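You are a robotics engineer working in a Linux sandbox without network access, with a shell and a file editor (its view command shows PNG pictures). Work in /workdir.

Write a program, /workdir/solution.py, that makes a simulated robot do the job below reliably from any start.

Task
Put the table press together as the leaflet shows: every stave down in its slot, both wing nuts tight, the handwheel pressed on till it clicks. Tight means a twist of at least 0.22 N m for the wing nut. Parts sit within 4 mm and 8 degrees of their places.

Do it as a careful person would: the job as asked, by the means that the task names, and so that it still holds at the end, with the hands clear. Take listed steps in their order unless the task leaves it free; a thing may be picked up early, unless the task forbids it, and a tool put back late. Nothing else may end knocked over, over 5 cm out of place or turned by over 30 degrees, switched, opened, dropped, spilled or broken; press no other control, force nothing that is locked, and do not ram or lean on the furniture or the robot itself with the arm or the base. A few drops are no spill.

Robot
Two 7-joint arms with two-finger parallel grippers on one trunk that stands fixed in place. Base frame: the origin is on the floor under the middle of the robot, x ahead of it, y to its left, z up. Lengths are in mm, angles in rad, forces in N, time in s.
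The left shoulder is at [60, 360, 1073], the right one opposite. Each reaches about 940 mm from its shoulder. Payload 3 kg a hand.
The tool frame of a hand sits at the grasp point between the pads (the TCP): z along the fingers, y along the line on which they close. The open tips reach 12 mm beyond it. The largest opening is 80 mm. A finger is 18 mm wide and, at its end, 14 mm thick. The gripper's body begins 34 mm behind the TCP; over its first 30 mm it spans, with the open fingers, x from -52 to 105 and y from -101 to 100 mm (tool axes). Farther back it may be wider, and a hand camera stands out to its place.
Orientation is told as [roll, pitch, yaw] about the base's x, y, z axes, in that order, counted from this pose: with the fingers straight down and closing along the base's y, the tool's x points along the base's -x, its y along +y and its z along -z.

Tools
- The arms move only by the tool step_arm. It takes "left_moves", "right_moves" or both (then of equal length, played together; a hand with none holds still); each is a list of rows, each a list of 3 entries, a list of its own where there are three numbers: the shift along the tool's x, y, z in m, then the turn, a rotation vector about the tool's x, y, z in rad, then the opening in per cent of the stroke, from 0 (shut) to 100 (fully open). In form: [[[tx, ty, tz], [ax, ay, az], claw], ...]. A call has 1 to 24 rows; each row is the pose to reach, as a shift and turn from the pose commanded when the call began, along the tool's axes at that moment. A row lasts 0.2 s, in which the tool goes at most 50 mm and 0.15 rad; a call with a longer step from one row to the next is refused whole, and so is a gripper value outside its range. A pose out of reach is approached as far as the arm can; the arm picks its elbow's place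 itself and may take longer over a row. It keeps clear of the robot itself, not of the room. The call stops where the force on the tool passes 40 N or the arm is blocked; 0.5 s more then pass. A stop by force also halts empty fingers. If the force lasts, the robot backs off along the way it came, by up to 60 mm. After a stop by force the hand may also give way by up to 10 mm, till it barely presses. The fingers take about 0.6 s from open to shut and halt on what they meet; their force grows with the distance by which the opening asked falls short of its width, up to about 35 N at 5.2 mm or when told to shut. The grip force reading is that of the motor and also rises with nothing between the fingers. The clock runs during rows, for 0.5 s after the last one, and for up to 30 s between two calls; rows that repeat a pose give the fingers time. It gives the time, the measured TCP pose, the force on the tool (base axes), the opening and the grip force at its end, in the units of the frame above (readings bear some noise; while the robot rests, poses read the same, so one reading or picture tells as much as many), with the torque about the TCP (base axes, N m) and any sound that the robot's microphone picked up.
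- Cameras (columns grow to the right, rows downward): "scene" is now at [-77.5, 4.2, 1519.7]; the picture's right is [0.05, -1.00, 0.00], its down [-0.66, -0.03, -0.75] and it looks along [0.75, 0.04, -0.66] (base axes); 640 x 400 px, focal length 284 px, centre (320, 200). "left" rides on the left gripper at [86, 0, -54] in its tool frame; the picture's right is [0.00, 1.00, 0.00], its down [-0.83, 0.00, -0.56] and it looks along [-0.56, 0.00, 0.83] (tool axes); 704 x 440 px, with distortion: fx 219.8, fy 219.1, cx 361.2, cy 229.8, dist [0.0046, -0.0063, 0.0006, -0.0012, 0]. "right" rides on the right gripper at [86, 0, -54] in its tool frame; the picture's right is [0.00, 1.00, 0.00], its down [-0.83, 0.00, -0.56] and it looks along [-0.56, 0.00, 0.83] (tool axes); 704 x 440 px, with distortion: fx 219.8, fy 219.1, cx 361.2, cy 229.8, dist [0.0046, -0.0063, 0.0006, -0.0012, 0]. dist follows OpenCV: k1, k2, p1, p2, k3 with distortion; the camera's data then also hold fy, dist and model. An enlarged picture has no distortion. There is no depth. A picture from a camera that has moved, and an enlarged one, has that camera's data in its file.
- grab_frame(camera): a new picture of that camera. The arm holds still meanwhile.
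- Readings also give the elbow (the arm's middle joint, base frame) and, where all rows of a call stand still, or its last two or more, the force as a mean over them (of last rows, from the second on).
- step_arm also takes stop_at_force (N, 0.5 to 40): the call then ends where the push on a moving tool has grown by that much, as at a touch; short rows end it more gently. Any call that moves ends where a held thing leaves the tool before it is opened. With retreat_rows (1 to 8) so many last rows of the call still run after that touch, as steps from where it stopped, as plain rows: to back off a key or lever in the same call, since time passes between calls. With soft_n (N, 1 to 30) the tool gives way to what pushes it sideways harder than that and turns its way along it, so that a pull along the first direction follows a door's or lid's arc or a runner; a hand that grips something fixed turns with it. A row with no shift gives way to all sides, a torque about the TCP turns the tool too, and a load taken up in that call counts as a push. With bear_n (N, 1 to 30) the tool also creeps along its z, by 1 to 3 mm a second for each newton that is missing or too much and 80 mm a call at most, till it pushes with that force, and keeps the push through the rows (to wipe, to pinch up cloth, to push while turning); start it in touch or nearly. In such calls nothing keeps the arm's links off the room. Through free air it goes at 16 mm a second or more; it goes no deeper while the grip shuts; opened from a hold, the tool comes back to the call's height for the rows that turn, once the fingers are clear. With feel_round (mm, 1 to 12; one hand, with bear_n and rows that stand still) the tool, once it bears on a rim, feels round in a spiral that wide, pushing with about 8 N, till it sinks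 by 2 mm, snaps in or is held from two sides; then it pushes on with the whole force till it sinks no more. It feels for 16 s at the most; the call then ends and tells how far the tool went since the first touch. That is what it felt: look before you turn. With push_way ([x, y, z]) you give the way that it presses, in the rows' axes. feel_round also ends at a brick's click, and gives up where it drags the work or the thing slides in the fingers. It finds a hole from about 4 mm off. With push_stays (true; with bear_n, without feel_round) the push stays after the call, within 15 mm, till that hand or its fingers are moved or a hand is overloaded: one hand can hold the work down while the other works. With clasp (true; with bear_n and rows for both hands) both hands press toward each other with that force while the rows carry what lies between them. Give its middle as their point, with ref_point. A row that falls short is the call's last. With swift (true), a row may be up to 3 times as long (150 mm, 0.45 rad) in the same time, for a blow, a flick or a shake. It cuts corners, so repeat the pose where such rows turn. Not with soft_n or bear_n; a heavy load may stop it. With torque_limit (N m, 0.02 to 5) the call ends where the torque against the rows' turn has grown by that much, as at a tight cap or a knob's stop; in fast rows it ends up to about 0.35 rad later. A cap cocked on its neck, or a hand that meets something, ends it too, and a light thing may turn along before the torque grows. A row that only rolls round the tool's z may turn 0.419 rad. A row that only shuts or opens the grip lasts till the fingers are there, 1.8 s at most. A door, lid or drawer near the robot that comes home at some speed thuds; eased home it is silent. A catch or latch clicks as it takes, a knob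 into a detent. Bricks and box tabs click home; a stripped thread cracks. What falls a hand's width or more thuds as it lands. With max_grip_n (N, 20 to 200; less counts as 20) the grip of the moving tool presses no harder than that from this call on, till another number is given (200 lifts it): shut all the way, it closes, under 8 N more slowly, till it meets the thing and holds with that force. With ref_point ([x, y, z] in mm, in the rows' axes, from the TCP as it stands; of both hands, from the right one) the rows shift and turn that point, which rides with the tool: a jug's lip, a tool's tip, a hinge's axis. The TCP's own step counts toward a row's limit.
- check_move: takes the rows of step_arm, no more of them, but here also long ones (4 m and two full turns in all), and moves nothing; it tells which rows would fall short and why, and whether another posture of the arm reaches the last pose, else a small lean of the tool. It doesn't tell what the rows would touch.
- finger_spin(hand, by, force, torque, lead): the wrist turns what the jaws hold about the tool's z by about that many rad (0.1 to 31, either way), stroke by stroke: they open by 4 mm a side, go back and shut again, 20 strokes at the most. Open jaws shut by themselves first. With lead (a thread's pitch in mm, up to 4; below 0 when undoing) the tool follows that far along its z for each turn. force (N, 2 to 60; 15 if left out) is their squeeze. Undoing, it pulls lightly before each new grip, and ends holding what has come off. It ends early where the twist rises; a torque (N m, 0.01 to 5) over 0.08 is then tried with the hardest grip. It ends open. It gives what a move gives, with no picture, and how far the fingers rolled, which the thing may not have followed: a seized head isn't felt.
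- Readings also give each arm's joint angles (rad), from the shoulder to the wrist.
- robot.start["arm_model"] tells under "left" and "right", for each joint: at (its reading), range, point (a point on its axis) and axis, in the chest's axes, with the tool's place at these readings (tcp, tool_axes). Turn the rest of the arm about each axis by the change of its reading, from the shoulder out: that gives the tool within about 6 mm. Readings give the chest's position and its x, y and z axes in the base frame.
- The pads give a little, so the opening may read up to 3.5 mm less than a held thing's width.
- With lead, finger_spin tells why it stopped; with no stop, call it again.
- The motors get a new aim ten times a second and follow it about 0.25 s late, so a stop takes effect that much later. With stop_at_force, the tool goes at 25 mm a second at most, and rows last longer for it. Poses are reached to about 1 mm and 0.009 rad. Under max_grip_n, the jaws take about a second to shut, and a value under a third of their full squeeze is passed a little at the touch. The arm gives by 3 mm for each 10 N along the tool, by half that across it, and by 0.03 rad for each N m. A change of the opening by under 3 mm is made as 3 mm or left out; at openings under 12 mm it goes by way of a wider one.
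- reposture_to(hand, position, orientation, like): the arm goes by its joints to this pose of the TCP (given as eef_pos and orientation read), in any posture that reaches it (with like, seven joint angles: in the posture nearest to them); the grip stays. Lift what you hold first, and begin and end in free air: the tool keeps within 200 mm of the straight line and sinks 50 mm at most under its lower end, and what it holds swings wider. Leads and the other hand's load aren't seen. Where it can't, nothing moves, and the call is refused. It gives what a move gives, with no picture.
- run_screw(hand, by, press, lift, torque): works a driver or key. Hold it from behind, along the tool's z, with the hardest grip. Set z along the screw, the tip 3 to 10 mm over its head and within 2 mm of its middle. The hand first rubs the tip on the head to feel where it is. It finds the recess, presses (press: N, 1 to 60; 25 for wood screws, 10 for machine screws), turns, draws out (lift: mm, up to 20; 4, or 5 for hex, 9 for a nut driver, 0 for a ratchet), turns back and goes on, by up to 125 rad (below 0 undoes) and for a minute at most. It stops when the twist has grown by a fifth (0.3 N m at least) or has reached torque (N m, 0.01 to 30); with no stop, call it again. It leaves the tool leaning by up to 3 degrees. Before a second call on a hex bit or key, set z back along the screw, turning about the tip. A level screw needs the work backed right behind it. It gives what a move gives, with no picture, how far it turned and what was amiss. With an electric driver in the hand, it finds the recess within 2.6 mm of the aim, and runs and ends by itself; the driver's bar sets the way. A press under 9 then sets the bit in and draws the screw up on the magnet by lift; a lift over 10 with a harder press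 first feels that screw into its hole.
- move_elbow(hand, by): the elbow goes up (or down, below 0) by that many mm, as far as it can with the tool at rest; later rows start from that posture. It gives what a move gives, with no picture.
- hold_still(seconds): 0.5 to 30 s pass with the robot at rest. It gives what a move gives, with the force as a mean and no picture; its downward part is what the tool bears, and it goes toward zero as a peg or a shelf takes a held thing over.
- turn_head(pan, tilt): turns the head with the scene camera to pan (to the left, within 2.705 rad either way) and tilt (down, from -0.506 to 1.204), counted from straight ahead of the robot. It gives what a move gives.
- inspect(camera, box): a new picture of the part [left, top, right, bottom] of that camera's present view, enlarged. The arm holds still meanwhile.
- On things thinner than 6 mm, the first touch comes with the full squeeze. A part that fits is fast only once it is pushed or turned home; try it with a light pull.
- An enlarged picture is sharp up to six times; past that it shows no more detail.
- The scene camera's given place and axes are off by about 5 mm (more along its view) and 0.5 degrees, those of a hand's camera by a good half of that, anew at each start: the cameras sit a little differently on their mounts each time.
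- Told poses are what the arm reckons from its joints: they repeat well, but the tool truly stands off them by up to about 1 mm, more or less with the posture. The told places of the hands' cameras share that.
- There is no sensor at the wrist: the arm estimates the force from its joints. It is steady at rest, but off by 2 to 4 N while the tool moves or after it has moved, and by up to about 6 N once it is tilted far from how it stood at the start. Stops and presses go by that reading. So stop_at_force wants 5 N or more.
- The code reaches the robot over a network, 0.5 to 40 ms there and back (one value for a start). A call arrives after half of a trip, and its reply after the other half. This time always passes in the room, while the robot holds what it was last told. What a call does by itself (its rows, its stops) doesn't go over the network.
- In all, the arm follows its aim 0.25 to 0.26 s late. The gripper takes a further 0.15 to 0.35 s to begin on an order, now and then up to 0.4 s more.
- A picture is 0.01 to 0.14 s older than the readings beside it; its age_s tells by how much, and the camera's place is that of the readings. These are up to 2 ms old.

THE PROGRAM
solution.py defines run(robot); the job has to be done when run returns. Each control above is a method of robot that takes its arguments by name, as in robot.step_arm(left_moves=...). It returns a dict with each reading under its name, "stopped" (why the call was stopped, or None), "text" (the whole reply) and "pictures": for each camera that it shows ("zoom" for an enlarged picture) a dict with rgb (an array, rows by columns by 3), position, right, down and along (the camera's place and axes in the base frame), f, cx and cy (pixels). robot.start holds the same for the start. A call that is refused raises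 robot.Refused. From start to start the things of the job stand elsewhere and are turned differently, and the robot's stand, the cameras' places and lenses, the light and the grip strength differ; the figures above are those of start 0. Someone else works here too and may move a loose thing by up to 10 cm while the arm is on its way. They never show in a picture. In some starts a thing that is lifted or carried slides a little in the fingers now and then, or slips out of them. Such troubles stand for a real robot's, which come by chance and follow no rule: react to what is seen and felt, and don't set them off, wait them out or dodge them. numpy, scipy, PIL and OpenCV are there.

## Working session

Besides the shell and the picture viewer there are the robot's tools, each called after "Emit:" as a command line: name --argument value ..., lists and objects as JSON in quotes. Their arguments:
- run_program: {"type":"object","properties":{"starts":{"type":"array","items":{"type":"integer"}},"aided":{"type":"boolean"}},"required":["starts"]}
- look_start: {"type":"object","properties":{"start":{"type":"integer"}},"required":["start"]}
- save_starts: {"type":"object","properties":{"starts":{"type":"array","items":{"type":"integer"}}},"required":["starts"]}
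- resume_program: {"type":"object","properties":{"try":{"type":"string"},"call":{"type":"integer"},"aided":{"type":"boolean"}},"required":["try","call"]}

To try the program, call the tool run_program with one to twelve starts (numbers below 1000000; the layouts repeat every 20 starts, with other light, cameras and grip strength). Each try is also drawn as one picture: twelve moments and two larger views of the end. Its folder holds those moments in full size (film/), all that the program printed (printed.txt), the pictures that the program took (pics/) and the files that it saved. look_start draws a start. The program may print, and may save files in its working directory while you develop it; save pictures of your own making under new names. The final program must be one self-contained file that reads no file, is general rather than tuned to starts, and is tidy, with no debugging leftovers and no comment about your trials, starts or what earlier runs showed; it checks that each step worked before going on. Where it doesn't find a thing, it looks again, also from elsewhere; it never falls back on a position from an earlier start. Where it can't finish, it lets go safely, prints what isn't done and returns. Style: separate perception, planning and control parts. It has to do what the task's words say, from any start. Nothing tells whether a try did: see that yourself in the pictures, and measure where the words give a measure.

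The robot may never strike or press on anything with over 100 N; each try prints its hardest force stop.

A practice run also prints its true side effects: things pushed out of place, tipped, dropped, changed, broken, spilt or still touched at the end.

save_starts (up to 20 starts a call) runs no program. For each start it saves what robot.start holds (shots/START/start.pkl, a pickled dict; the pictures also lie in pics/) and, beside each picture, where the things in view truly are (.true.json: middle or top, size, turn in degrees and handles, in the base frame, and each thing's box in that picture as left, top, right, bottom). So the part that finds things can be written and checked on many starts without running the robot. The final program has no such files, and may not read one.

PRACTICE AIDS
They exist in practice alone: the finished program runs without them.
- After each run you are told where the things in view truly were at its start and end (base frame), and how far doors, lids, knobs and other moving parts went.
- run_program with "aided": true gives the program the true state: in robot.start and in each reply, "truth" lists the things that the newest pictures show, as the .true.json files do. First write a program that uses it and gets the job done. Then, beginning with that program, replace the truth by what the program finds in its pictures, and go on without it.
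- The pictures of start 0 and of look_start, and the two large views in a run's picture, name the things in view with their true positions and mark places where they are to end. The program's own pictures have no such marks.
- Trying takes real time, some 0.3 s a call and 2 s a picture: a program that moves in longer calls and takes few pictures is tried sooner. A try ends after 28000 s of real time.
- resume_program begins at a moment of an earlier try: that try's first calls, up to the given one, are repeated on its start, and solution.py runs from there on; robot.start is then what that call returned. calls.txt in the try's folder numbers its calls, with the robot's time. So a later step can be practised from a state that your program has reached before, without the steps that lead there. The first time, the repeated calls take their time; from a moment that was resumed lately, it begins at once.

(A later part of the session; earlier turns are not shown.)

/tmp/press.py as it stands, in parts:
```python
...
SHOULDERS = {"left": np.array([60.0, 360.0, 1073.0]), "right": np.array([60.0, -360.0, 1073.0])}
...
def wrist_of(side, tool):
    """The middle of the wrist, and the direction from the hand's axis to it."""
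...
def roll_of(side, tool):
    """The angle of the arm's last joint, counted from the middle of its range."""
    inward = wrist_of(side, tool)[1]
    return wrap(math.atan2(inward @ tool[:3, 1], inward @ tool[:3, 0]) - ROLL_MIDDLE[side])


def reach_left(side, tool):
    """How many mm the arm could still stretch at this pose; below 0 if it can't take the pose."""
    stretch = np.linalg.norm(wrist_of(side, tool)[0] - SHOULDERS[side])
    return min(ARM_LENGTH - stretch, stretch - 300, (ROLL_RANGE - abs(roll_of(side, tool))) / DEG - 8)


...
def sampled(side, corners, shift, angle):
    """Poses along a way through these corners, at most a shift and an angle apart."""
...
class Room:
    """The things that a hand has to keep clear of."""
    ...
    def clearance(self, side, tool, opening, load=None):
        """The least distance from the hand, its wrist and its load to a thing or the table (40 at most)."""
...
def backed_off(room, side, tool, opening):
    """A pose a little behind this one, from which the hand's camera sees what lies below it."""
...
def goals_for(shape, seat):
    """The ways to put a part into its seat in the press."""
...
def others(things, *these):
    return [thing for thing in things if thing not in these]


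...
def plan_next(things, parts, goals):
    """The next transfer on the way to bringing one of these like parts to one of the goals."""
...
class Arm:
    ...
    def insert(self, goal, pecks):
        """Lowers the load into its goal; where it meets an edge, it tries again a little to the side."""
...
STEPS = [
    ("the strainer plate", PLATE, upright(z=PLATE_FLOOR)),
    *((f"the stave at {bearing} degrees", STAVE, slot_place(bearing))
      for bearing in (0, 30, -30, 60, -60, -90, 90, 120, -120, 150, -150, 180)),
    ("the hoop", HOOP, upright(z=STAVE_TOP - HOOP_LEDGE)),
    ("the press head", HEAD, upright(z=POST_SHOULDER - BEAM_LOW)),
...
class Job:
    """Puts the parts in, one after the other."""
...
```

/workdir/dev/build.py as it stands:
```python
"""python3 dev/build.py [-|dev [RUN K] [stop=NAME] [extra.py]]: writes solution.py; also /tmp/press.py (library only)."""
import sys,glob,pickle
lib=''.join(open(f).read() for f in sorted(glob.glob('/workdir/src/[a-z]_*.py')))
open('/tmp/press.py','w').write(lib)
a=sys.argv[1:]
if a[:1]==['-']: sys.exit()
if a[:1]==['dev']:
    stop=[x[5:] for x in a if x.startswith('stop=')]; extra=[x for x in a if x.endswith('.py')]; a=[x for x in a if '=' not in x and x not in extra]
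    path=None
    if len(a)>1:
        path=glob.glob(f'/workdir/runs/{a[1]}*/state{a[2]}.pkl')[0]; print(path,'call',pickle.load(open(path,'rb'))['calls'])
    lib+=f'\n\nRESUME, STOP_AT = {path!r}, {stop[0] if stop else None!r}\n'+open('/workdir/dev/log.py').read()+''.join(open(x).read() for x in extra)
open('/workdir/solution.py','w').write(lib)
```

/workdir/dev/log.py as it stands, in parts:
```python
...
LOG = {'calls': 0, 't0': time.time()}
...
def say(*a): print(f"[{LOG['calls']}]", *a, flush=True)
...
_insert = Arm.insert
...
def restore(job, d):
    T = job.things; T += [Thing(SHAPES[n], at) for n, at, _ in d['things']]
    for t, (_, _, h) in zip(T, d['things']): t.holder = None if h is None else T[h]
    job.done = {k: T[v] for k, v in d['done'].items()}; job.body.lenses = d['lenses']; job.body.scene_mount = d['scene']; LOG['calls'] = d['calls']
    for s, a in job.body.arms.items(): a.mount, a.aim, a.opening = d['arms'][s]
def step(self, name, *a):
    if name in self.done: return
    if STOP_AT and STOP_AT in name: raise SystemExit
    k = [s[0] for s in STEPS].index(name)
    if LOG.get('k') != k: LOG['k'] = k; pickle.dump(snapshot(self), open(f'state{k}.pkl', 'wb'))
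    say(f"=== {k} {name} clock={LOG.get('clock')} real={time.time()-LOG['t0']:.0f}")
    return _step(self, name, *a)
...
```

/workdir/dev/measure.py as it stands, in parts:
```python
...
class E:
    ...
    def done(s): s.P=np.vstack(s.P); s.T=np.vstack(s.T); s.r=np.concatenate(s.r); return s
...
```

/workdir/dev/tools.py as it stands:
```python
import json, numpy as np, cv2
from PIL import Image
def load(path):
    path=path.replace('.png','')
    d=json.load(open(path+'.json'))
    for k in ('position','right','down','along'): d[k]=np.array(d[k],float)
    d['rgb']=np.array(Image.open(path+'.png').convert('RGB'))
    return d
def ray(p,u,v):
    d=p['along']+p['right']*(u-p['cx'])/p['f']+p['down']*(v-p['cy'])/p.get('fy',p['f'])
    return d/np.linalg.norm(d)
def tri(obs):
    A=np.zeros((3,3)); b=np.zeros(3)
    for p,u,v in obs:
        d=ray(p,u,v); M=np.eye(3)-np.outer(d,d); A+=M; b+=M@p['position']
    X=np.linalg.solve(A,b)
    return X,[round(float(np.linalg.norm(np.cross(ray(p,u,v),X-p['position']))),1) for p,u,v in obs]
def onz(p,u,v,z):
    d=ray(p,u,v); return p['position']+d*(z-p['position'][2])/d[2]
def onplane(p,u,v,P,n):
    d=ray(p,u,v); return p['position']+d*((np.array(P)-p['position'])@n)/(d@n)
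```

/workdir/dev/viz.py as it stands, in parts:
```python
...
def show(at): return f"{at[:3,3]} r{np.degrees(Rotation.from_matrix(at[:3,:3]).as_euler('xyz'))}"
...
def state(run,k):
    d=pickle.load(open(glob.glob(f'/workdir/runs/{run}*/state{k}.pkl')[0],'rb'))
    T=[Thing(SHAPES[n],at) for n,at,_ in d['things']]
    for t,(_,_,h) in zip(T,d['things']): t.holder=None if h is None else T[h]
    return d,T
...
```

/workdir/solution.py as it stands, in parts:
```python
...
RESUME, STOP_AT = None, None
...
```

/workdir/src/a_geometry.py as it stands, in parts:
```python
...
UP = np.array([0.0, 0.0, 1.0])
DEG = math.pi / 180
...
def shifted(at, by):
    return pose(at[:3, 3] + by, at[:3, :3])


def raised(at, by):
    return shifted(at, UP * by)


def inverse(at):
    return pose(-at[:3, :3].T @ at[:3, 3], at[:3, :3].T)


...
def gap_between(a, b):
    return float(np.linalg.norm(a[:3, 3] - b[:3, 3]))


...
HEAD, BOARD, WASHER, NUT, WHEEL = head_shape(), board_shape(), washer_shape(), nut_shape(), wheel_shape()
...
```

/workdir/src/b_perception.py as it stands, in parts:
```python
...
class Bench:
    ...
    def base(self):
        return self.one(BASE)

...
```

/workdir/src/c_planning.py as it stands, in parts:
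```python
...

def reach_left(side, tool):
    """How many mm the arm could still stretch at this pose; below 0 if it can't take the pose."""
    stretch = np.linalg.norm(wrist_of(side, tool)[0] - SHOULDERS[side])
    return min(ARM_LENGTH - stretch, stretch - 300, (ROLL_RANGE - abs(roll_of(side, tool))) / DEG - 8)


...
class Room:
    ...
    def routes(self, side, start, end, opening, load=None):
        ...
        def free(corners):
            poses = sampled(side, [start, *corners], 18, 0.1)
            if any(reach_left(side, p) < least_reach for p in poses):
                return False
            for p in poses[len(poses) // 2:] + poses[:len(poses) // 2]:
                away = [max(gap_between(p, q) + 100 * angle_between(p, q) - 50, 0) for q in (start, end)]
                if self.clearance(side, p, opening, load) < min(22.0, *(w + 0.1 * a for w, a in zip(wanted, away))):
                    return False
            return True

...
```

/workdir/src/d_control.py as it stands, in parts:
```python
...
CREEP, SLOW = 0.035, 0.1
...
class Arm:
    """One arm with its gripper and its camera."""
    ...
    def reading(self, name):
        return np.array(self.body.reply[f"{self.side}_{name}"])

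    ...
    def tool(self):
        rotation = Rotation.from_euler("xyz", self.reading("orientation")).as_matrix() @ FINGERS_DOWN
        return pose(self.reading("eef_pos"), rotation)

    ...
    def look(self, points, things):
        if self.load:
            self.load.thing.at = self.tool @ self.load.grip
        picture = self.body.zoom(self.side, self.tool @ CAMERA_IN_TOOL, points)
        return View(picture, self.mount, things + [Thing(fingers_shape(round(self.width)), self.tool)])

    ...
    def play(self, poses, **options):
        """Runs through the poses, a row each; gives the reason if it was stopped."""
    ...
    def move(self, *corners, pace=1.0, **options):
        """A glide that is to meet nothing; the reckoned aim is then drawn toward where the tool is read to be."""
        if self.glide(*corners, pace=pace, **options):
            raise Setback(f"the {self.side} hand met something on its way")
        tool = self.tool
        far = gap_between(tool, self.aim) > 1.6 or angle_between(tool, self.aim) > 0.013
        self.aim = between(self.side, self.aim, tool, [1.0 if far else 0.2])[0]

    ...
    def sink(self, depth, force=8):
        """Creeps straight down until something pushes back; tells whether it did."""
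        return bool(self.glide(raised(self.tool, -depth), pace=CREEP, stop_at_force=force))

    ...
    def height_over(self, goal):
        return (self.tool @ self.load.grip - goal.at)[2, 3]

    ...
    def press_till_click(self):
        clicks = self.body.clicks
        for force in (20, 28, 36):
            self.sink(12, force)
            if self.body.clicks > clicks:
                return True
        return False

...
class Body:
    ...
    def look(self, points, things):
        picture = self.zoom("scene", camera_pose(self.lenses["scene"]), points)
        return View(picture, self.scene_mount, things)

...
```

View /tmp/a.png

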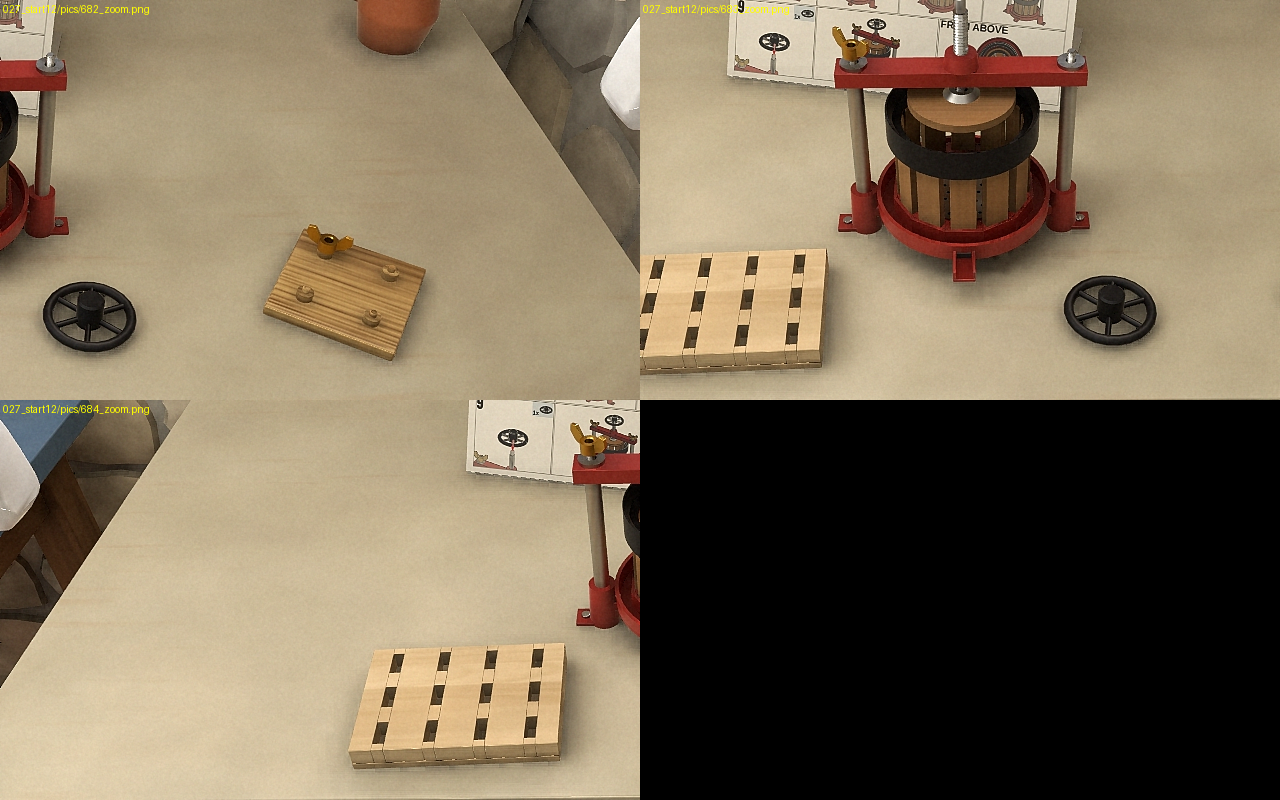

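```bash
cd /workdir && python3 dev/build.py - && cat > /tmp/r1.py <<'E'
import sys; sys.path.insert(0,'/workdir/dev')
from viz import *
import cProfile,pstats
run,k=sys.argv[1],int(sys.argv[2])
d,T=state(run,k); base=T[0]
name,shape,place=STEPS[k]; goals=goals_for(shape,base.at@place)
parts=sorted([p for p in T if p.shape is shape and p.holder is not base],key=lambda p:gap_between(p.at,base.at))
pr=cProfile.Profile(); pr.enable()
t=plan_next(T,parts,goals); pr.disable(); pstats.Stats(pr).sort_stats('cumtime').print_stats(14)
print(t.side,show(t.start),t.cost,show(t.start@t.grip.tool),show(t.goal.at@t.grip.tool),t.goal.lean,'base',show(base.at))
above=raised(t.start@t.grip.tool,40); room=Room(others(T,t.thing)); end=backed_off(room,t.side,above,t.grip.opening)
print('end',show(end),reach_left(t.side,end),Room(T).clearance(t.side,end,19), np.linalg.norm(wrist_of(t.side,end)[0]-SHOULDERS[t.side]))
start=d['arms'][t.side][1]; print('start',show(start))
for p in sampled(t.side,[start,raised(end,100),end],40,0.2): print(show(p),round(reach_left(t.side,p)),round(Room(T).clearance(t.side,p,19)),round(roll_of(t.side,p)/DEG),round(np.linalg.norm(wrist_of(t.side,p)[0]-SHOULDERS[t.side])))
E
python3 /tmp/r1.py 027_start4 6 | cut -c1-200 | grep -v '^$'
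```

```text
         4124346 function calls (4100776 primitive calls) in 10.696 seconds
   Ordered by: cumulative time
   List reduced from 172 to 14 due to restriction <14>
   ncalls  tottime  percall  cumtime  percall filename:lineno(function)
        1    0.000    0.000   10.696   10.696 /tmp/press.py:1187(plan_next)
        1    0.005    0.005   10.696   10.696 /tmp/press.py:1097(plan_transfer)
      176    0.005    0.000   10.589    0.060 /tmp/press.py:1050(cheapest)
      148    0.000    0.000   10.438    0.071 /tmp/press.py:1062(best_goal)
     2220    0.013    0.000   10.430    0.005 /tmp/press.py:1064(cost_of)
     4709    0.057    0.000    8.918    0.002 /tmp/press.py:898(cost)
      276    0.062    0.000    8.207    0.030 /tmp/press.py:1031(nudge_pose)
    12299    1.471    0.000    7.704    0.001 /tmp/press.py:847(clearance)
    12285    1.771    0.000    3.170    0.000 /tmp/press.py:170(distance)
69569/45999    0.046    0.000    1.318    0.000 {built-in method builtins.min}
     2416    0.075    0.000    1.257    0.001 /tmp/press.py:795(between)
    68561    0.579    0.000    1.246    0.000 /tmp/press.py:774(wrist_of)
    25642    0.089    0.000    1.224    0.000 /tmp/press.py:789(reach_left)
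   201913    1.206    0.000    1.206    0.000 {method 'reduce' of 'numpy.ufunc' objects}
left [609.77 386.87 747.3 ] r[0.02 0.14 3.77] 32.7900847321463 [606.53 386.63 832.31] r[ 179.97   59.86 -176.25] [786.8   38.12 859.76] r[179.99  60.06 180.  ] 0.0 base [790.37 100.64 740.27] r[ 0.01 
end [567.7  384.06 894.91] r[ 179.97   59.86 -176.25] 22.199676702412035 40.0 322.19967670241203
start [813.3   56.29 980.65] r[-167.32    0.17 -150.09]
[790.97  86.08 981.95] r[-166.26    5.56 -151.81] 65 40 91 652
[768.65 115.88 983.24] r[-165.53   11.02 -153.46] 68 40 88 607
[746.32 145.68 984.54] r[-165.14   16.52 -155.07] 71 40 85 564
[723.99 175.48 985.84] r[-165.09   22.06 -156.69] 74 40 82 522
[701.66 205.27 987.13] r[-165.41   27.61 -158.38] 77 40 79 481
[679.33 235.07 988.43] r[-166.13   33.15 -160.21] 80 40 76 442
[657.01 264.87 989.72] r[-167.33   38.68 -162.27] 84 40 72 405
[634.68 294.67 991.02] r[-169.11   44.15 -164.68] 70 40 68 370
[612.35 324.46 992.32] r[-171.62   49.54 -167.61] 39 40 63 339
[590.02 354.26 993.61] r[-175.13   54.8  -171.33] 12 40 57 312
[567.7  384.06 994.91] r[ 179.97   59.86 -176.25] -11 40 48 289
[567.7  384.06 961.57] r[ 179.97   59.86 -176.25] -3 40 48 297
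[567.7  384.06 928.24] r[ 179.97   59.86 -176.25] 8 40 48 308
[567.7  384.06 894.91] r[ 179.97   59.86 -176.25] 22 40 48 322
```

```bash
cd /workdir && W=400 dev/p 027_start9 | sed -n '/=== 17/,$p' | grep -v "twist_about" | cut -c1-360 | head -40;  W=400 dev/p 027_start9 | sed -n '/=== 18/,$p' | grep twist_about | awk '{printf "%s %s | ", $3,$4}'; echo; for s in 3 6; do W=400 dev/p 027_start$s | grep  -B1 "falls short\|free way"| cut -c1-360 | head -8; done
```

```text
[456] === 17 the left wing nut clock=627.7 real=1068
[456] plan right wing nut at [ 694.4 -356.8] h15 tilt 35 lean 0 cost 20 0s
[459]   see board d[ 0.2  0.4 -0.1]r[ 0.  -0.1 -0.2] s=0.86 n=286
[463]   shut w= 17.0 F [0.5 2.5 1.4]
[468]   held wing nut d[-0.3  0.8 -0.4]r[-0.6 -0.5  1.3] s=0.91 n=71 
[470]   held wing nut d[-0.   0.2 -0.2]r[ 0.2 -0.3  0.1] s=0.96 n=72 
[470]   see base d[-0.2  0.2  0.1]r[-0. -0.  0.] s=0.78 n=15
[473]   sink True [-0.9  0.5  0.8]
[479]   see wing nut d[1.7 1.  5.8]r[ 0.6  0.1 -1.6] s=0.90 n=106
[495]   see wing nut d[ 0.6 -0.1 -0.9]r[ 0.4  0.4 -9.7] s=0.90 n=104
[514]   see wing nut d[-0.3  0.4 -1. ]r[  0.1   0.2 -25.4] s=0.85 n=97
[514]   see wing nut d[ -0.4   0.3 -11. ]r[ -0.6  -0.2 -25.7] s=0.87 n=97
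[514] === 18 the right wing nut clock=729.3 real=1154
[514] plan right wing nut at [ 725.7 -300.6] h15 tilt 5 lean 0 cost 10 0s
[519]   see board d[ 1.8 -0.4 -0.5]r[-0.  -0.  -0.1] s=0.84 n=188
[523]   shut w= 17.2 F [-0.3  1.   1.3]
[528]   held wing nut d[-0.5  0.6 -0.3]r[ 0.3  0.1 -0.7] s=0.91 n=89 
[530]   held wing nut d[-0.4 -0.   0.2]r[0.2 0.1 0.5] s=0.84 n=89 
[530]   see base d[-0.4  0.4 -0.1]r[-0. -0. -0.] s=0.60 n=48
[533]   sink False [-0.1  0.4  0.8]
[539]   see wing nut d[1.1 0.8 3.2]r[ 0.1  0.2 -0.6] s=0.82 n=110
[539]   see wing nut d[-1.   0.8 -2.9]r[ 0.6 -0.5 -0.2] s=0.87 n=108
[547]   see wing nut d[0.9 0.5 4.2]r[ -0.9   0.1 -50.9] s=0.90 n=97
[555]   see wing nut d[-0.1  0.2  4.9]r[-0.6 -0.3 -6.2] s=0.92 n=96
[563]   see wing nut d[0.7 0.4 3.6]r[-1.1  0.3 -0.3] s=0.86 n=96
[571]   see wing nut d[-0.3  1.5  4.4]r[-0.1 -0.  82.9] s=0.84 n=97
[571]   see wing nut d[-0.9 -0.5 -2.8]r[ 0.3 -0.6 83.2] s=0.86 n=97
[584]   see wing nut d[-1.2 -0.  -1.4]r[ 0.2  0.6 31.6] s=0.88 n=87
[610]   see wing nut d[ 1.   1.9 -1.1]r[ -0.4   0.6 -62.7] s=0.87 n=103
[610] SETBACK the wing nut doesn't get tight
[617]   see rack d[ 1.8 -1.6  0.3]r[ 0.  -0.  -0.1] s=0.90 n=77
[617]   see board d[-2.7  0.  -0.4]r[ 0.   0.  -0.3] s=0.62 n=96
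[617]   see handwheel d[ 0.7  1.2 -0. ]r[ 0.   0.  -0.1] s=0.84 n=135
[617] === 18 the right wing nut clock=869.7 real=1275
[642] falls short right [ 775.9  -71.2 1009. ]r[-174.6    8.3  -58.2] [ 775.6  -82.4 1073. ]r[-174.6    8.3  -58.2] [2.86, -1.33, -1.61, 1.03, -1.22, 1.55, -1.36] right hand would fall short: row 1, 2 (row 1: joint 1 at its end (1 is at the shoulder); short by 16.0 mm and 0.0 rad; another posture of the arm reaches the last pose)
[674] SETBACK the right hand finds no free way
[681]   see rack d[ 1.7 -1.6  0.3]r[ 0.  -0.  -0.1] s=0.90 n=77
[681]   see board d[-2.7 -0.3 -0.5]r[ 0.   0.  -0.4] s=0.64 n=96
[681]   see handwheel d[ 0.6  1.1 -0.1]r[ 0.   0.  -0.1] s=0.85 n=135
[681] === 18 the right wing nut clock=906.2 real=1305
0.17 w=23.0 | 0.10 w=23.0 | 0.09 w=23.0 | 0.31 w=23.0 | 0.15 w=23.0 | 0.20 w=23.0 | 0.20 w=23.1 | 0.25 w=23.1 | 0.07 w=23.1 | 0.07 w=23.1 | 0.17 w=23.1 | 0.12 w=23.1 | 0.14 w=23.3 | 0.06 w=23.1 | 0.09 w=23.3 | 0.14 w=23.1 | 0.28 w=23.5 | 0.44 w=23.6 | 0.23 w=23.8 | 0.18 w=23.0 | 0.17 w=23.0 | 0.12 w=23.0 | 0.24 w=23.0 | 0.19 w=23.0 | 0.21 w=23.0 | 0.16 w=23.0 | 0.19 w=23.0 | 0.28 w=23.0 | 0.21 w=23.0 | 0.19 w=23.0 | 0.17 w=23.0 | 0.17 w=23.0 | -0.13 w=23.0 | -0.03 w=23.0 | 0.03 w=23.0 | 0.10 w=23.0 | 0.04 w=23.0 | 0.24 w=23.0 | 0.20 w=23.0 | 0.19 w=23.0 | 0.11 w=23.0 | 0.18 w=23.0 | 0.11 w=23.0 | 0.11 w=23.0 | 0.26 w=23.0 | 0.09 w=23.0 | -0.03 w=23.0 | 0.19 w=23.0 | 0.20 w=23.0 | 0.12 w=23.0 | 0.12 w=23.0 | 0.15 w=23.0 | 0.07 w=23.0 | 0.21 w=23.0 | 0.06 w=23.0 | 0.01 w=23.0 | 0.09 w=23.0 | 0.04 w=23.0 | 0.19 w=23.0 | 0.21 w=23.0 | -0.03 w=23.0 | 0.02 w=23.0 | 0.08 w=23.0 | 0.13 w=23.0 | 0.13 w=23.0 | 0.20 w=23.0 | 0.14 w=23.0 | -0.00 w=23.0 | 0.22 w=23.0 | 0.18 w=23.0 | 0.36 w=23.0 | 0.17 w=23.0 | 0.09 w=23.0 | 0.07 w=23.0 | -0.01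 w=23.0 | 0.02 w=23.0 | 0.15 w=23.0 | 0.13 w=23.0 | 0.18 w=23.0 | 0.12 w=23.0 | 0.19 w=23.0 | 0.04 w=23.0 | 0.18 w=23.0 | 0.19 w=23.0 | 0.22 w=23.0 | 0.01 w=23.0 | 0.07 w=23.0 | 0.10 w=23.0 | 0.06 w=23.0 | 0.06 w=23.0 | 0.09 w=23.0 | 0.06 w=23.0 | 0.18 w=23.0 | 0.12 w=23.0 | 0.08 w=23.0 | 
[248]   shut w= 8.5 F [-0.9 -0.8  3. ]
[251] falls short left [718.9 258.6 947.3]r[179.9  -4.8  11.1] [759.5  53.5 979. ]r[179.9  -5.   30. ] [2.44, -0.76, -2.1, 1.75, -0.8, 1.02, -2.33] left hand would fall short: row 8, 9 (row 8: joint 1 at its end (1 is at the shoulder); short by 19.0 mm and 0.035 rad; another posture of the arm reaches the last pose)
[440]   shut w= 6.3 F [-0.8  1.4 -0.2]
[442] SETBACK the left hand finds no free way
--
[537]   shut w= 24.8 F [-2.6  1.1 -0.7]
[540] falls short right [ 678.1 -417.7  819. ]r[180.   10.  166.8] [790.1   1.8 998.5]r[-180.    10.  -149.9] [2.12, -0.9, -2.18, 1.97, -1.2, 0.74, 0.88] right hand would fall short: row 14, 15, 16 (row 14: joint 1 at its end (1 is at the shoulder); short by 7.0 mm and 0.017 rad; another posture of the arm reaches the last pose)
```

```bash
cd /workdir && python3 -c "
import pickle,numpy as np
d=pickle.load(open('shots/0/start.pkl','rb'))
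import pprint; pprint.pprint(d['arm_model'],width=200,compact=True)
" | cut -c1-200; ls shots
```

```text
{'left': {'at': [-0.01169, -0.33091, -0.04276, 2.13349, -0.01431, 1.33867, -0.04835],
          'axis': [[0.0, 0.0, -1.0], [-0.0117, 0.9999, 0.0], [0.3249, 0.0038, -0.9457], [-0.0521, 0.9985, -0.0139], [-0.9721, -0.0475, 0.2299], [-0.0488, 0.9988, 0.0], [-0.0001, 0.0, 1.0]],
          'point': [[60.0, 360.0, 0.0], [60.0, 360.0, 0.0], [-42.7, 358.8, 298.9], [35.2, 363.2, 325.6], [427.4, 383.6, 317.6], [427.4, 383.6, 317.6], [515.3, 387.9, 210.6]],
          'range': [[-2.86234, 2.86234], [-1.72788, 1.72788], [-2.86234, 2.86234], [0.10472, 3.03687], [-2.86234, 2.86234], [-0.57596, 3.12414], [-3.64774, 2.07694]],
          'slides': [False, False, False, False, False, False, False],
          'tcp': [515.3, 387.9, 110.6],
          'tool_axes': [[-1.0, -0.0004, -0.0001], [-0.0004, 1.0, 0.0], [0.0001, 0.0, -1.0]]},
 'right': {'at': [0.56252, -0.28239, 0.14731, 2.30366, 0.04573, 1.11788, 0.68382],
           'axis': [[0.0, 0.0, 1.0], [-0.5334, 0.8459, 0.0], [-0.2357, -0.1486, 0.9604], [-0.6468, 0.7616, -0.0409], [0.6968, 0.5683, -0.4376], [-0.632, 0.775, 0.0002], [-0.0002, 0.0001, -1.0]],
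           'point': [[60.0, -360.0, 0.0], [60.0, -360.0, 0.0], [-14.5, -407.0, 303.5], [45.3, -354.9, 326.2], [338.5, -111.0, 232.3], [338.5, -111.0, 232.3], [406.7, -55.4, 125.3]],
           'range': [[-2.86234, 2.86234], [-1.72788, 1.72788], [-2.86234, 2.86234], [0.10472, 3.03687], [-2.86234, 2.86234], [-0.57596, 3.12414], [-3.64774, 2.07694]],
           'slides': [False, False, False, False, False, False, False],
           'tcp': [406.6, -55.4, 25.3],
           'tool_axes': [[-1.0, -0.0004, 0.0002], [-0.0004, 1.0, 0.0001], [-0.0002, 0.0001, -1.0]]}}
0
1
10
11
12
13
14
15
16
17
18
19
2
3
4
5
6
7
8
9
```

```bash
cd /workdir && python3 - <<'E'
import re
def sub(f,a,b,n=1):
    s=open(f).read(); assert a in s,(f,a); open(f,'w').write(s.replace(a,b) if n==0 else s.replace(a,b,n))
sub('src/c_planning.py','def reach_left(side, tool):','def reach_left(side, tool, nearest=300):')
sub('src/c_planning.py','stretch - 300, (ROLL','stretch - nearest, (ROLL')
sub('src/c_planning.py','if any(reach_left(side, p) < least_reach for p in poses):','if any(reach_left(side, p, 240) < least_reach for p in poses):')
sub('src/d_control.py','self.sink(12, force)','self.sink(30, force)')
sub('dev/build.py',"lib+=f'\\n\\nRESUME, STOP_AT = {path!r}, {stop[0] if stop else None!r}\\n'","lib+=f'\\n\\nRESUME, STOP_AT, SKIP = {path!r}, {stop[0] if stop else None!r}, {skip!r}\\n'")
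sub('dev/build.py',"    stop=[x","    skip=[int(k) for x in a if x.startswith('skip=') for r in x[5:].split(',') for k in range(int(r.split('-')[0]),int(r.split('-')[-1])+1)]\n    stop=[x")
sub('dev/log.py',"    if LOG.get('k') != k:","    if k in SKIP: self.done[name] = None; return\n    if LOG.get('k') != k:")
sub('dev/log.py',"job.done = {k: T[v] for k, v in d['done'].items()}","job.done = {k: v and T[v] for k, v in d['done'].items()}")
E
cat > dev/x10.py <<'E'
_travel, _crank, _play = Arm.travel, Arm.crank, Arm.play
def J(a): return ' '.join(f'{x:.2f}' for x in a.reading('joint angles'))
def travel(self, things, end):
    _travel(self, things, end); say('   J', self.side[0], J(self), end[:3, 3].round())
def crank(self, poses):
    self.move(poses[0], pace=SLOW, stop_at_force=10)
    f0 = self.reading('wrist_force'); n0 = LOG['calls']
    r = self.play(poses[1:], stop_at_force=10)
    say('  crank', len(poses), 'calls', LOG['calls'] - n0, (r or '')[:40], 'F0', f0, 'F', self.reading('wrist_force'), 'p0', show(poses[0]), 'p', self.tool[:3, 3], J(self))
    LOG['quiet'] = 1; self.look(np.array([[30, 30, 30], [-30, -30, -30]]) + self.tool[:3, 3], []); LOG['quiet'] = 0
    self.move(raised(self.aim, 30), pace=0.3)
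def insert(self, goal, p):
    LOG['goal'] = goal
    if self.load.thing.shape is not NUT: return _insert(self, goal, p)
    aside = np.array([2.5, 0, 0]) if goal.at[1, 3] > LOG['base'][1] else np.zeros(3)
    self.play([shifted(goal.at @ inverse(self.load.grip), aside + (goal.entry + 3) * UP)] * 2)
    self.sink(self.height_over(goal) + 1.5)
    self.play([self.aim] * 2, bear_n=8, feel_round=4, push_way=(-UP @ self.aim[:3, :3]).tolist())
    say('  feel', (self.tool @ self.load.grip - goal.at)[:3, 3], self.body.reply['clock'], [l for l in self.body.reply['text'].split('\n') if not l.startswith(('left_', 'right_', 'chest', 'clock', 'head'))])
    self.aim = self.tool
    return self.height_over(goal) < 3.6
_step2 = Job.step
def step2(self, *a): LOG['base'] = self.bench.base.place; return _step2(self, *a)
Arm.travel, Arm.crank, Arm.insert, Job.step = travel, crank, insert, step2
E
python3 dev/build.py dev skip=0-13 dev/x10.py
```

```text
(no output)
```

Emit:
run_program --starts '[1,9,11,12]' --aided true

```text
start 1: the program ran to its end; ended at 131 s after 93 calls; force stops 0; side effects: none; picture: runs/028_start1/film.png
truly, at the start (base frame, mm): strainer plate middle [909.0, 346.0, 754.0], turned -3.0 degrees; hoop middle [894.0, 192.0, 755.0], turned 88.0 degrees; press head middle [867.0, -139.0, 797.0], turned 84.0 degrees; stave middle [623.0, 410.0, 798.0], turned -82.0 degrees; stave middle [629.0, 364.0, 798.0], turned -82.0 degrees; stave middle [635.0, 319.0, 798.0], turned -82.0 degrees; stave middle [641.0, 273.0, 798.0], turned -82.0 degrees; stave middle [668.0, 416.0, 798.0], turned -82.0 degrees; stave middle [674.0, 370.0, 798.0], turned -82.0 degrees; stave middle [681.0, 325.0, 798.0], turned -82.0 degrees; stave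 middle [687.0, 279.0, 798.0], turned -82.0 degrees; stave middle [714.0, 422.0, 798.0], turned -82.0 degrees; stave middle [720.0, 377.0, 798.0], turned -82.0 degrees; stave middle [726.0, 331.0, 798.0], turned -82.0 degrees; stave middle [732.0, 285.0, 798.0], turned -82.0 degrees; washer middle [609.0, -238.0, 762.0], turned -85.0 degrees
truly, at the end (base frame, mm): strainer plate middle [909.0, 346.0, 754.0], turned -3.0 degrees; hoop middle [894.0, 192.0, 755.0], turned 88.0 degrees; press head middle [790.0, 49.0, 955.0], turned 90.0 degrees; stave middle [623.0, 410.0, 798.0], turned -82.0 degrees; stave middle [629.0, 364.0, 798.0], turned -82.0 degrees; stave middle [635.0, 319.0, 798.0], turned -82.0 degrees; stave middle [641.0, 273.0, 798.0], turned -82.0 degrees; stave middle [668.0, 416.0, 798.0], turned -82.0 degrees; stave middle [674.0, 370.0, 798.0], turned -82.0 degrees; stave middle [681.0, 325.0, 798.0], turned -82.0 degrees; stave middle [687.0, 279.0, 798.0], turned -82.0 degrees; stave middle [714.0, 422.0, 798.0], turned -82.0 degrees; stave middle [720.0, 377.0, 798.0], turned -82.0 degrees; stave middle [726.0, 331.0, 798.0], turned -82.0 degrees; stave middle [732.0, 285.0, 798.0], turned -82.0 degrees; washer middle [725.0, 15.0, 794.0], turned -177.0 degrees
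.1]r[ 0.  0. -0.] s=0.43 n=66
[90]   see hoop d[-0.7  0.8 -0.3]r[-0.   0.1  0. ] s=0.73 n=106
[90]   see handwheel d[ 1.2 -1.6  0.2]r[-0.   0.   0.1] s=0.83 n=136
[90]   see strainer plate d[-2.4 -0.4 -0.6]r[-0.  0. -0.] s=0.76 n=98
[90] === 15 the left washer clock=118.2 real=152
[90] plan None 1s
[90] SETBACK no arm can bring the washer to its place
[93]   see rack d[-2.6  0.5 -0.7]r[-0.2  0.   0. ] s=0.74 n=639
[93]   see board d[ 2.5 -1.9  0.7]r[-0.   0.   0.4] s=0.68 n=360
[93]   see washer d[-0.4 -0.1 -0.1]r[ 0. -0. -0.] s=0.46 n=66
[93]   see hoop d[-0.7  0.8 -0.3]r[-0.   0.1 -0. ] s=0.73 n=106
[93]   see handwheel d[ 1.2 -1.6  0.2]r[-0.   0.   0.1] s=0.83 n=136
[93]   see strainer plate d[-2.4 -0.4 -0.6]r[-0.  0. -0.] s=0.76 n=98
[93] === 15 the left washer clock=118.2 real=159
[93] plan None 1s
[93] SETBACK no arm can bring the washer to its place
[93] end clock=118.2 real=160
.............................................................................................................................................................................................................................................................................................................................................................................................................................................................................................................................................................................................................................................................................................................................................................................................................................................................................................................................................................................................................................................................................................................................................................................................................................................................................................................................................................................................................................................................................................................................................................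...................................................................................................

start 9: the program ran to its end; ended at 511 s after 376 calls; force stops 0; side effects: none; picture: runs/028_start9/film.png
truly, at the start (base frame, mm): strainer plate middle [712.0, 477.0, 754.0], turned -178.0 degrees; hoop middle [919.0, 365.0, 755.0], turned 172.0 degrees; press head middle [905.0, -369.0, 797.0], turned 108.0 degrees; stave middle [611.0, 292.0, 798.0], turned -69.0 degrees; stave middle [627.0, 249.0, 798.0], turned -69.0 degrees; stave middle [644.0, 206.0, 798.0], turned -69.0 degrees; stave middle [660.0, 163.0, 798.0], turned -69.0 degrees; stave middle [654.0, 309.0, 798.0], turned -69.0 degrees; stave middle [670.0, 266.0, 798.0], turned -69.0 degrees; stave middle [687.0, 223.0, 798.0], turned -69.0 degrees; stave middle [703.0, 180.0, 798.0], turned -69.0 degrees; stave middle [697.0, 325.0, 798.0], turned -69.0 degrees; stave middle [713.0, 282.0, 798.0], turned -69.0 degrees; stave middle [730.0, 239.0, 798.0], turned -69.0 degrees; stave middle [746.0, 196.0, 798.0], turned -69.0 degrees; washer middle [664.0, -268.0, 762.0], turned -119.0 degrees
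truly, at the end (base frame, mm): strainer plate middle [712.0, 477.0, 754.0], turned -178.0 degrees; hoop middle [919.0, 365.0, 755.0], turned 172.0 degrees; press head middle [789.0, 51.0, 955.0], turned 90.0 degrees; stave middle [611.0, 292.0, 798.0], turned -69.0 degrees; stave middle [627.0, 249.0, 798.0], turned -69.0 degrees; stave middle [644.0, 206.0, 798.0], turned -69.0 degrees; stave middle [660.0, 163.0, 798.0], turned -69.0 degrees; stave middle [654.0, 309.0, 798.0], turned -69.0 degrees; stave middle [670.0, 266.0, 798.0], turned -69.0 degrees; stave middle [687.0, 223.0, 798.0], turned -69.0 degrees; stave middle [703.0, 180.0, 798.0], turned -69.0 degrees; stave middle [697.0, 325.0, 798.0], turned -69.0 degrees; stave middle [713.0, 282.0, 798.0], turned -69.0 degrees; stave middle [730.0, 239.0, 798.0], turned -69.0 degrees; stave middle [746.0, 196.0, 798.0], turned -69.0 degrees; washer middle [791.0, 152.0, 942.0], turned -165.0 degrees
.79 n=88 
[362]   see base d[ 0.1  0.2 -0. ]r[ 0.  0. -0.] s=0.87 n=94
[365]   sink True [ 0.2 -0.1  1.6]
[366] {'stopped': "stopped in row 11 (left hand): the force on the tool changed by as much as was asked; the commanded pose now lies on the row's line, as far along as the tool got", 'clock': 501.1, 'chest position': [0.1, -0.2, 1073.0], 'chest axes': [[1.0, 0.0, -0.0002], [0.0, 1.0, 0.0], [0.0002, 0.0, 1.0]], 'head pan, tilt': [0.077, 0.738], 'heard': 'snap'}
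[366] STOP stopped in row 11 (left hand): the force on the tool changed by as muc ['heard: snap'] F [ 5.6 -2.2 -0.9] p [ 788.3   50.9 1024.5] w 25.2
[366]   sink True [ 0.7  0.  -0.6]
[371]    J l -2.06 -0.88 1.96 1.16 0.86 1.29 -0.22 [ 771.   56. 1127.]
[372]   see handwheel d[ 0.2  0.9 -2.2]r[ -0.2   0.2 -14.3] s=0.89 n=135
[376]    J l -1.19 -0.79 0.72 2.47 0.50 1.36 -0.75 [ 420.  470. 1120.]
[376] end clock=510.9 real=423
................................................................................................................................................................................................................................................................................................................................................................................................................................................................................................................................................................................................................................................................................................................................................................................................................................................................................................................................................................................................................................................................................................................................................................................................................................................................................................................................................................................................................................................................................................................................................................................................................................................................

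start 11: the program ran to its end; ended at 473 s after 332 calls; force stops 0; side effects: none; picture: runs/028_start11/film.png
truly, at the start (base frame, mm): strainer plate middle [714.0, 440.0, 754.0], turned -125.0 degrees; hoop middle [894.0, 178.0, 755.0], turned -89.0 degrees; press head middle [876.0, -325.0, 797.0], turned 75.0 degrees; stave middle [611.0, 224.0, 798.0], turned -61.0 degrees; stave middle [633.0, 184.0, 798.0], turned -61.0 degrees; stave middle [655.0, 143.0, 798.0], turned -61.0 degrees; stave middle [678.0, 103.0, 798.0], turned -61.0 degrees; stave middle [651.0, 246.0, 798.0], turned -61.0 degrees; stave middle [673.0, 206.0, 798.0], turned -61.0 degrees; stave middle [696.0, 166.0, 798.0], turned -61.0 degrees; stave middle [718.0, 126.0, 798.0], turned -61.0 degrees; stave middle [691.0, 269.0, 798.0], turned -61.0 degrees; stave middle [713.0, 228.0, 798.0], turned -61.0 degrees; stave middle [736.0, 188.0, 798.0], turned -61.0 degrees; stave middle [758.0, 148.0, 798.0], turned -61.0 degrees; washer middle [629.0, -420.0, 762.0], turned -83.0 degrees
truly, at the end (base frame, mm): strainer plate middle [714.0, 440.0, 754.0], turned -125.0 degrees; hoop middle [894.0, 178.0, 755.0], turned -89.0 degrees; press head middle [790.0, -50.0, 955.0], turned 90.0 degrees; stave middle [611.0, 224.0, 798.0], turned -61.0 degrees; stave middle [633.0, 184.0, 798.0], turned -61.0 degrees; stave middle [655.0, 143.0, 798.0], turned -61.0 degrees; stave middle [678.0, 103.0, 798.0], turned -61.0 degrees; stave middle [651.0, 246.0, 798.0], turned -61.0 degrees; stave middle [673.0, 206.0, 798.0], turned -61.0 degrees; stave middle [696.0, 166.0, 798.0], turned -61.0 degrees; stave middle [718.0, 126.0, 798.0], turned -61.0 degrees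; stave middle [691.0, 269.0, 798.0], turned -61.0 degrees; stave middle [713.0, 228.0, 798.0], turned -61.0 degrees; stave middle [736.0, 188.0, 798.0], turned -61.0 degrees; stave middle [758.0, 148.0, 798.0], turned -61.0 degrees; washer middle [789.0, 52.0, 942.0], turned -59.0 degrees
see base d[ 0.3 -0.4  0.1]r[ 0.  0. -0.] s=0.65 n=129
[320]   sink False [0.8 0.3 2.8]
[321]   sink True [1.1 0.4 2.9]
[322] {'stopped': "stopped in row 15 (right hand): the force on the tool changed by as much as was asked; the commanded pose now lies on the row's line, as far along as the tool got", 'clock': 463.1, 'chest position': [0.1, 0.3, 1072.9], 'chest axes': [[1.0, 0.0, 0.0], [0.0, 1.0, 0.0], [0.0, 0.0, 1.0]], 'head pan, tilt': [0.037, 0.724], 'heard': 'snap'}
[322] STOP stopped in row 15 (right hand): the force on the tool changed by as mu ['heard: snap'] F [ 1.7 -0.4  2.7] p [ 791.   -49.9 1024.1] w 25.2
[322]   sink True [1.  0.2 1.2]
[327]    J r 0.36 0.71 0.08 0.93 -0.08 1.31 0.16 [ 779.  -53. 1128.]
[328]   see handwheel d[ 0.9 -1.   0.9]r[-0.2 -0.1 31.1] s=0.95 n=137
[332]    J r -0.04 -0.59 -0.22 2.50 -0.12 1.23 -0.19 [ 420. -470. 1120.]
[332] end clock=472.8 real=403
..........................................................................................................................................................................................................................................................................................................................................................................................................................................................................................................................................................................................................................................................................................................................................................................................................................................................................................................................................................................................................................................................................................................................................................................................................................................................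......................................................................................................................................................................................................................................................................................................................................................................................................

start 12: the program ran to its end; ended at 217 s after 172 calls; force stops 0; side effects: none; picture: runs/028_start12/film.png
truly, at the start (base frame, mm): strainer plate middle [789.0, 472.0, 754.0], turned 13.0 degrees; hoop middle [853.0, 217.0, 755.0], turned -104.0 degrees; press head middle [969.0, -344.0, 797.0], turned 157.0 degrees; stave middle [608.0, 297.0, 798.0], turned -88.0 degrees; stave middle [609.0, 251.0, 798.0], turned -88.0 degrees; stave middle [611.0, 205.0, 798.0], turned -88.0 degrees; stave middle [613.0, 159.0, 798.0], turned -88.0 degrees; stave middle [654.0, 298.0, 798.0], turned -88.0 degrees; stave middle [655.0, 252.0, 798.0], turned -88.0 degrees; stave middle [657.0, 206.0, 798.0], turned -88.0 degrees; stave middle [659.0, 160.0, 798.0], turned -88.0 degrees; stave middle [700.0, 300.0, 798.0], turned -88.0 degrees; stave middle [701.0, 254.0, 798.0], turned -88.0 degrees; stave middle [703.0, 208.0, 798.0], turned -88.0 degrees; stave middle [705.0, 162.0, 798.0], turned -88.0 degrees; washer middle [672.0, -349.0, 762.0], turned -121.0 degrees
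truly, at the end (base frame, mm): strainer plate middle [789.0, 472.0, 754.0], turned 13.0 degrees; hoop middle [853.0, 217.0, 755.0], turned -104.0 degrees; press head middle [790.0, 0.0, 955.0], turned 90.0 degrees; stave middle [608.0, 297.0, 798.0], turned -88.0 degrees; stave middle [609.0, 251.0, 798.0], turned -88.0 degrees; stave middle [611.0, 205.0, 798.0], turned -88.0 degrees; stave middle [613.0, 159.0, 798.0], turned -88.0 degrees; stave middle [654.0, 298.0, 798.0], turned -88.0 degrees; stave middle [655.0, 252.0, 798.0], turned -88.0 degrees; stave middle [657.0, 206.0, 798.0], turned -88.0 degrees; stave middle [659.0, 160.0, 798.0], turned -88.0 degrees; stave middle [700.0, 300.0, 798.0], turned -88.0 degrees; stave middle [701.0, 254.0, 798.0], turned -88.0 degrees; stave middle [703.0, 208.0, 798.0], turned -88.0 degrees; stave middle [705.0, 162.0, 798.0], turned -88.0 degrees; washer middle [789.0, 102.0, 942.0], turned -112.0 degrees
0.  0.] s=0.53 n=74
[169]   see hoop d[0.5 1.5 0.3]r[-0. -0.  0.] s=0.75 n=116
[169]   see handwheel d[-1.1 -0.6  0. ]r[-0. -0.  0.] s=0.85 n=135
[169]   see strainer plate d[-0.3  2.8  0.3]r[ 0. -0. -0.] s=0.81 n=100
[169] === 17 the left wing nut clock=207.4 real=229
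[169] plan None 1s
[169] SETBACK no arm can bring the wing nut to its place
[172]   see rack d[-2.6  1.1  0.2]r[-0.1 -0.  -0. ] s=0.62 n=659
[172]   see board d[-0.5 -2.1 -0.1]r[ 0.  0. -0.] s=0.70 n=203
[172]   see wing nut d[ 0.2  0.2 -0.1]r[-0.  -0.   0.1] s=0.55 n=74
[172]   see hoop d[0.5 1.5 0.3]r[-0. -0.  0.] s=0.75 n=116
[172]   see handwheel d[-1.1 -0.6  0. ]r[-0. -0.  0.] s=0.86 n=135
[172]   see strainer plate d[-0.3  2.8  0.3]r[ 0. -0.  0.] s=0.81 n=100
[172] === 17 the left wing nut clock=207.4 real=233
[172] plan None 0s
[172] SETBACK no arm can bring the wing nut to its place
[172] end clock=207.4 real=234
................................................................................................................................................................................................................................................................................................................................................................................................................................................................................................................................................................................................................................................................................................................................................................................................................................................................................................................................................................................................................................................................................................................................................................................................................................................................................................................................................................................................................................................................................................................................................................................................................................................................
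```

```bash
cd /workdir && W=250 dev/p 028_start1/ | sed -n '/=== 15/,/plan None/p' | grep -v "see \(rack\|hoop\|hand\|strain\)\|'stopped'"; echo; W=420 dev/p 028_start12 | sed -n '/=== 17/,/plan None/p' | grep -v "see \(rack\|hoop\|hand\|strain\)\|'stopped'"
```

```text
[144] === 17 the left wing nut clock=189.1 real=201
[144] plan right wing nut at [ 699.9 -439.6] h15 tilt 25 lean 0 cost 15 0s
[146]    J r -0.17 0.50 -0.07 1.95 0.74 0.69 -1.84 [ 686. -463.  874.]
[147]   see board d[-0.9  0.4 -0.1]r[-0. -0.  0.] s=0.92 n=288
[151]   shut w= 17.0 F [ 0.8 -1.1 -0.4]
[155] STOP stopped in row 5 (right hand): the held thing left the tool; the comma ['heard: thud'] F [ 1.5 -0.7  0. ] p [ 658.6 -436.6  995.7] w 0.0
[155] SETBACK the wing nut slipped out of the fingers
[160]    J r -0.31 -0.57 0.01 2.50 0.01 1.21 -0.30 [ 420. -470. 1120.]
[163]   see board d[-0.5 -2.1 -0.1]r[ 0.   0.  -0.1] s=0.73 n=203
[163]   find wing nut [782.6 123.2 740. ]r[ -0.   -0.  165.1] s=0.59 n=74
[163] === 17 the left wing nut clock=207.4 real=218
[163] plan None 0s
[166] === 17 the left wing nut clock=207.4 real=224
[166] plan None 1s
[169] === 17 the left wing nut clock=207.4 real=229
[169] plan None 1s
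[172] === 17 the left wing nut clock=207.4 real=233
[172] plan None 0sgrep: /workdir/runs/028_start1/*/printed.txt: No such file or directory
```

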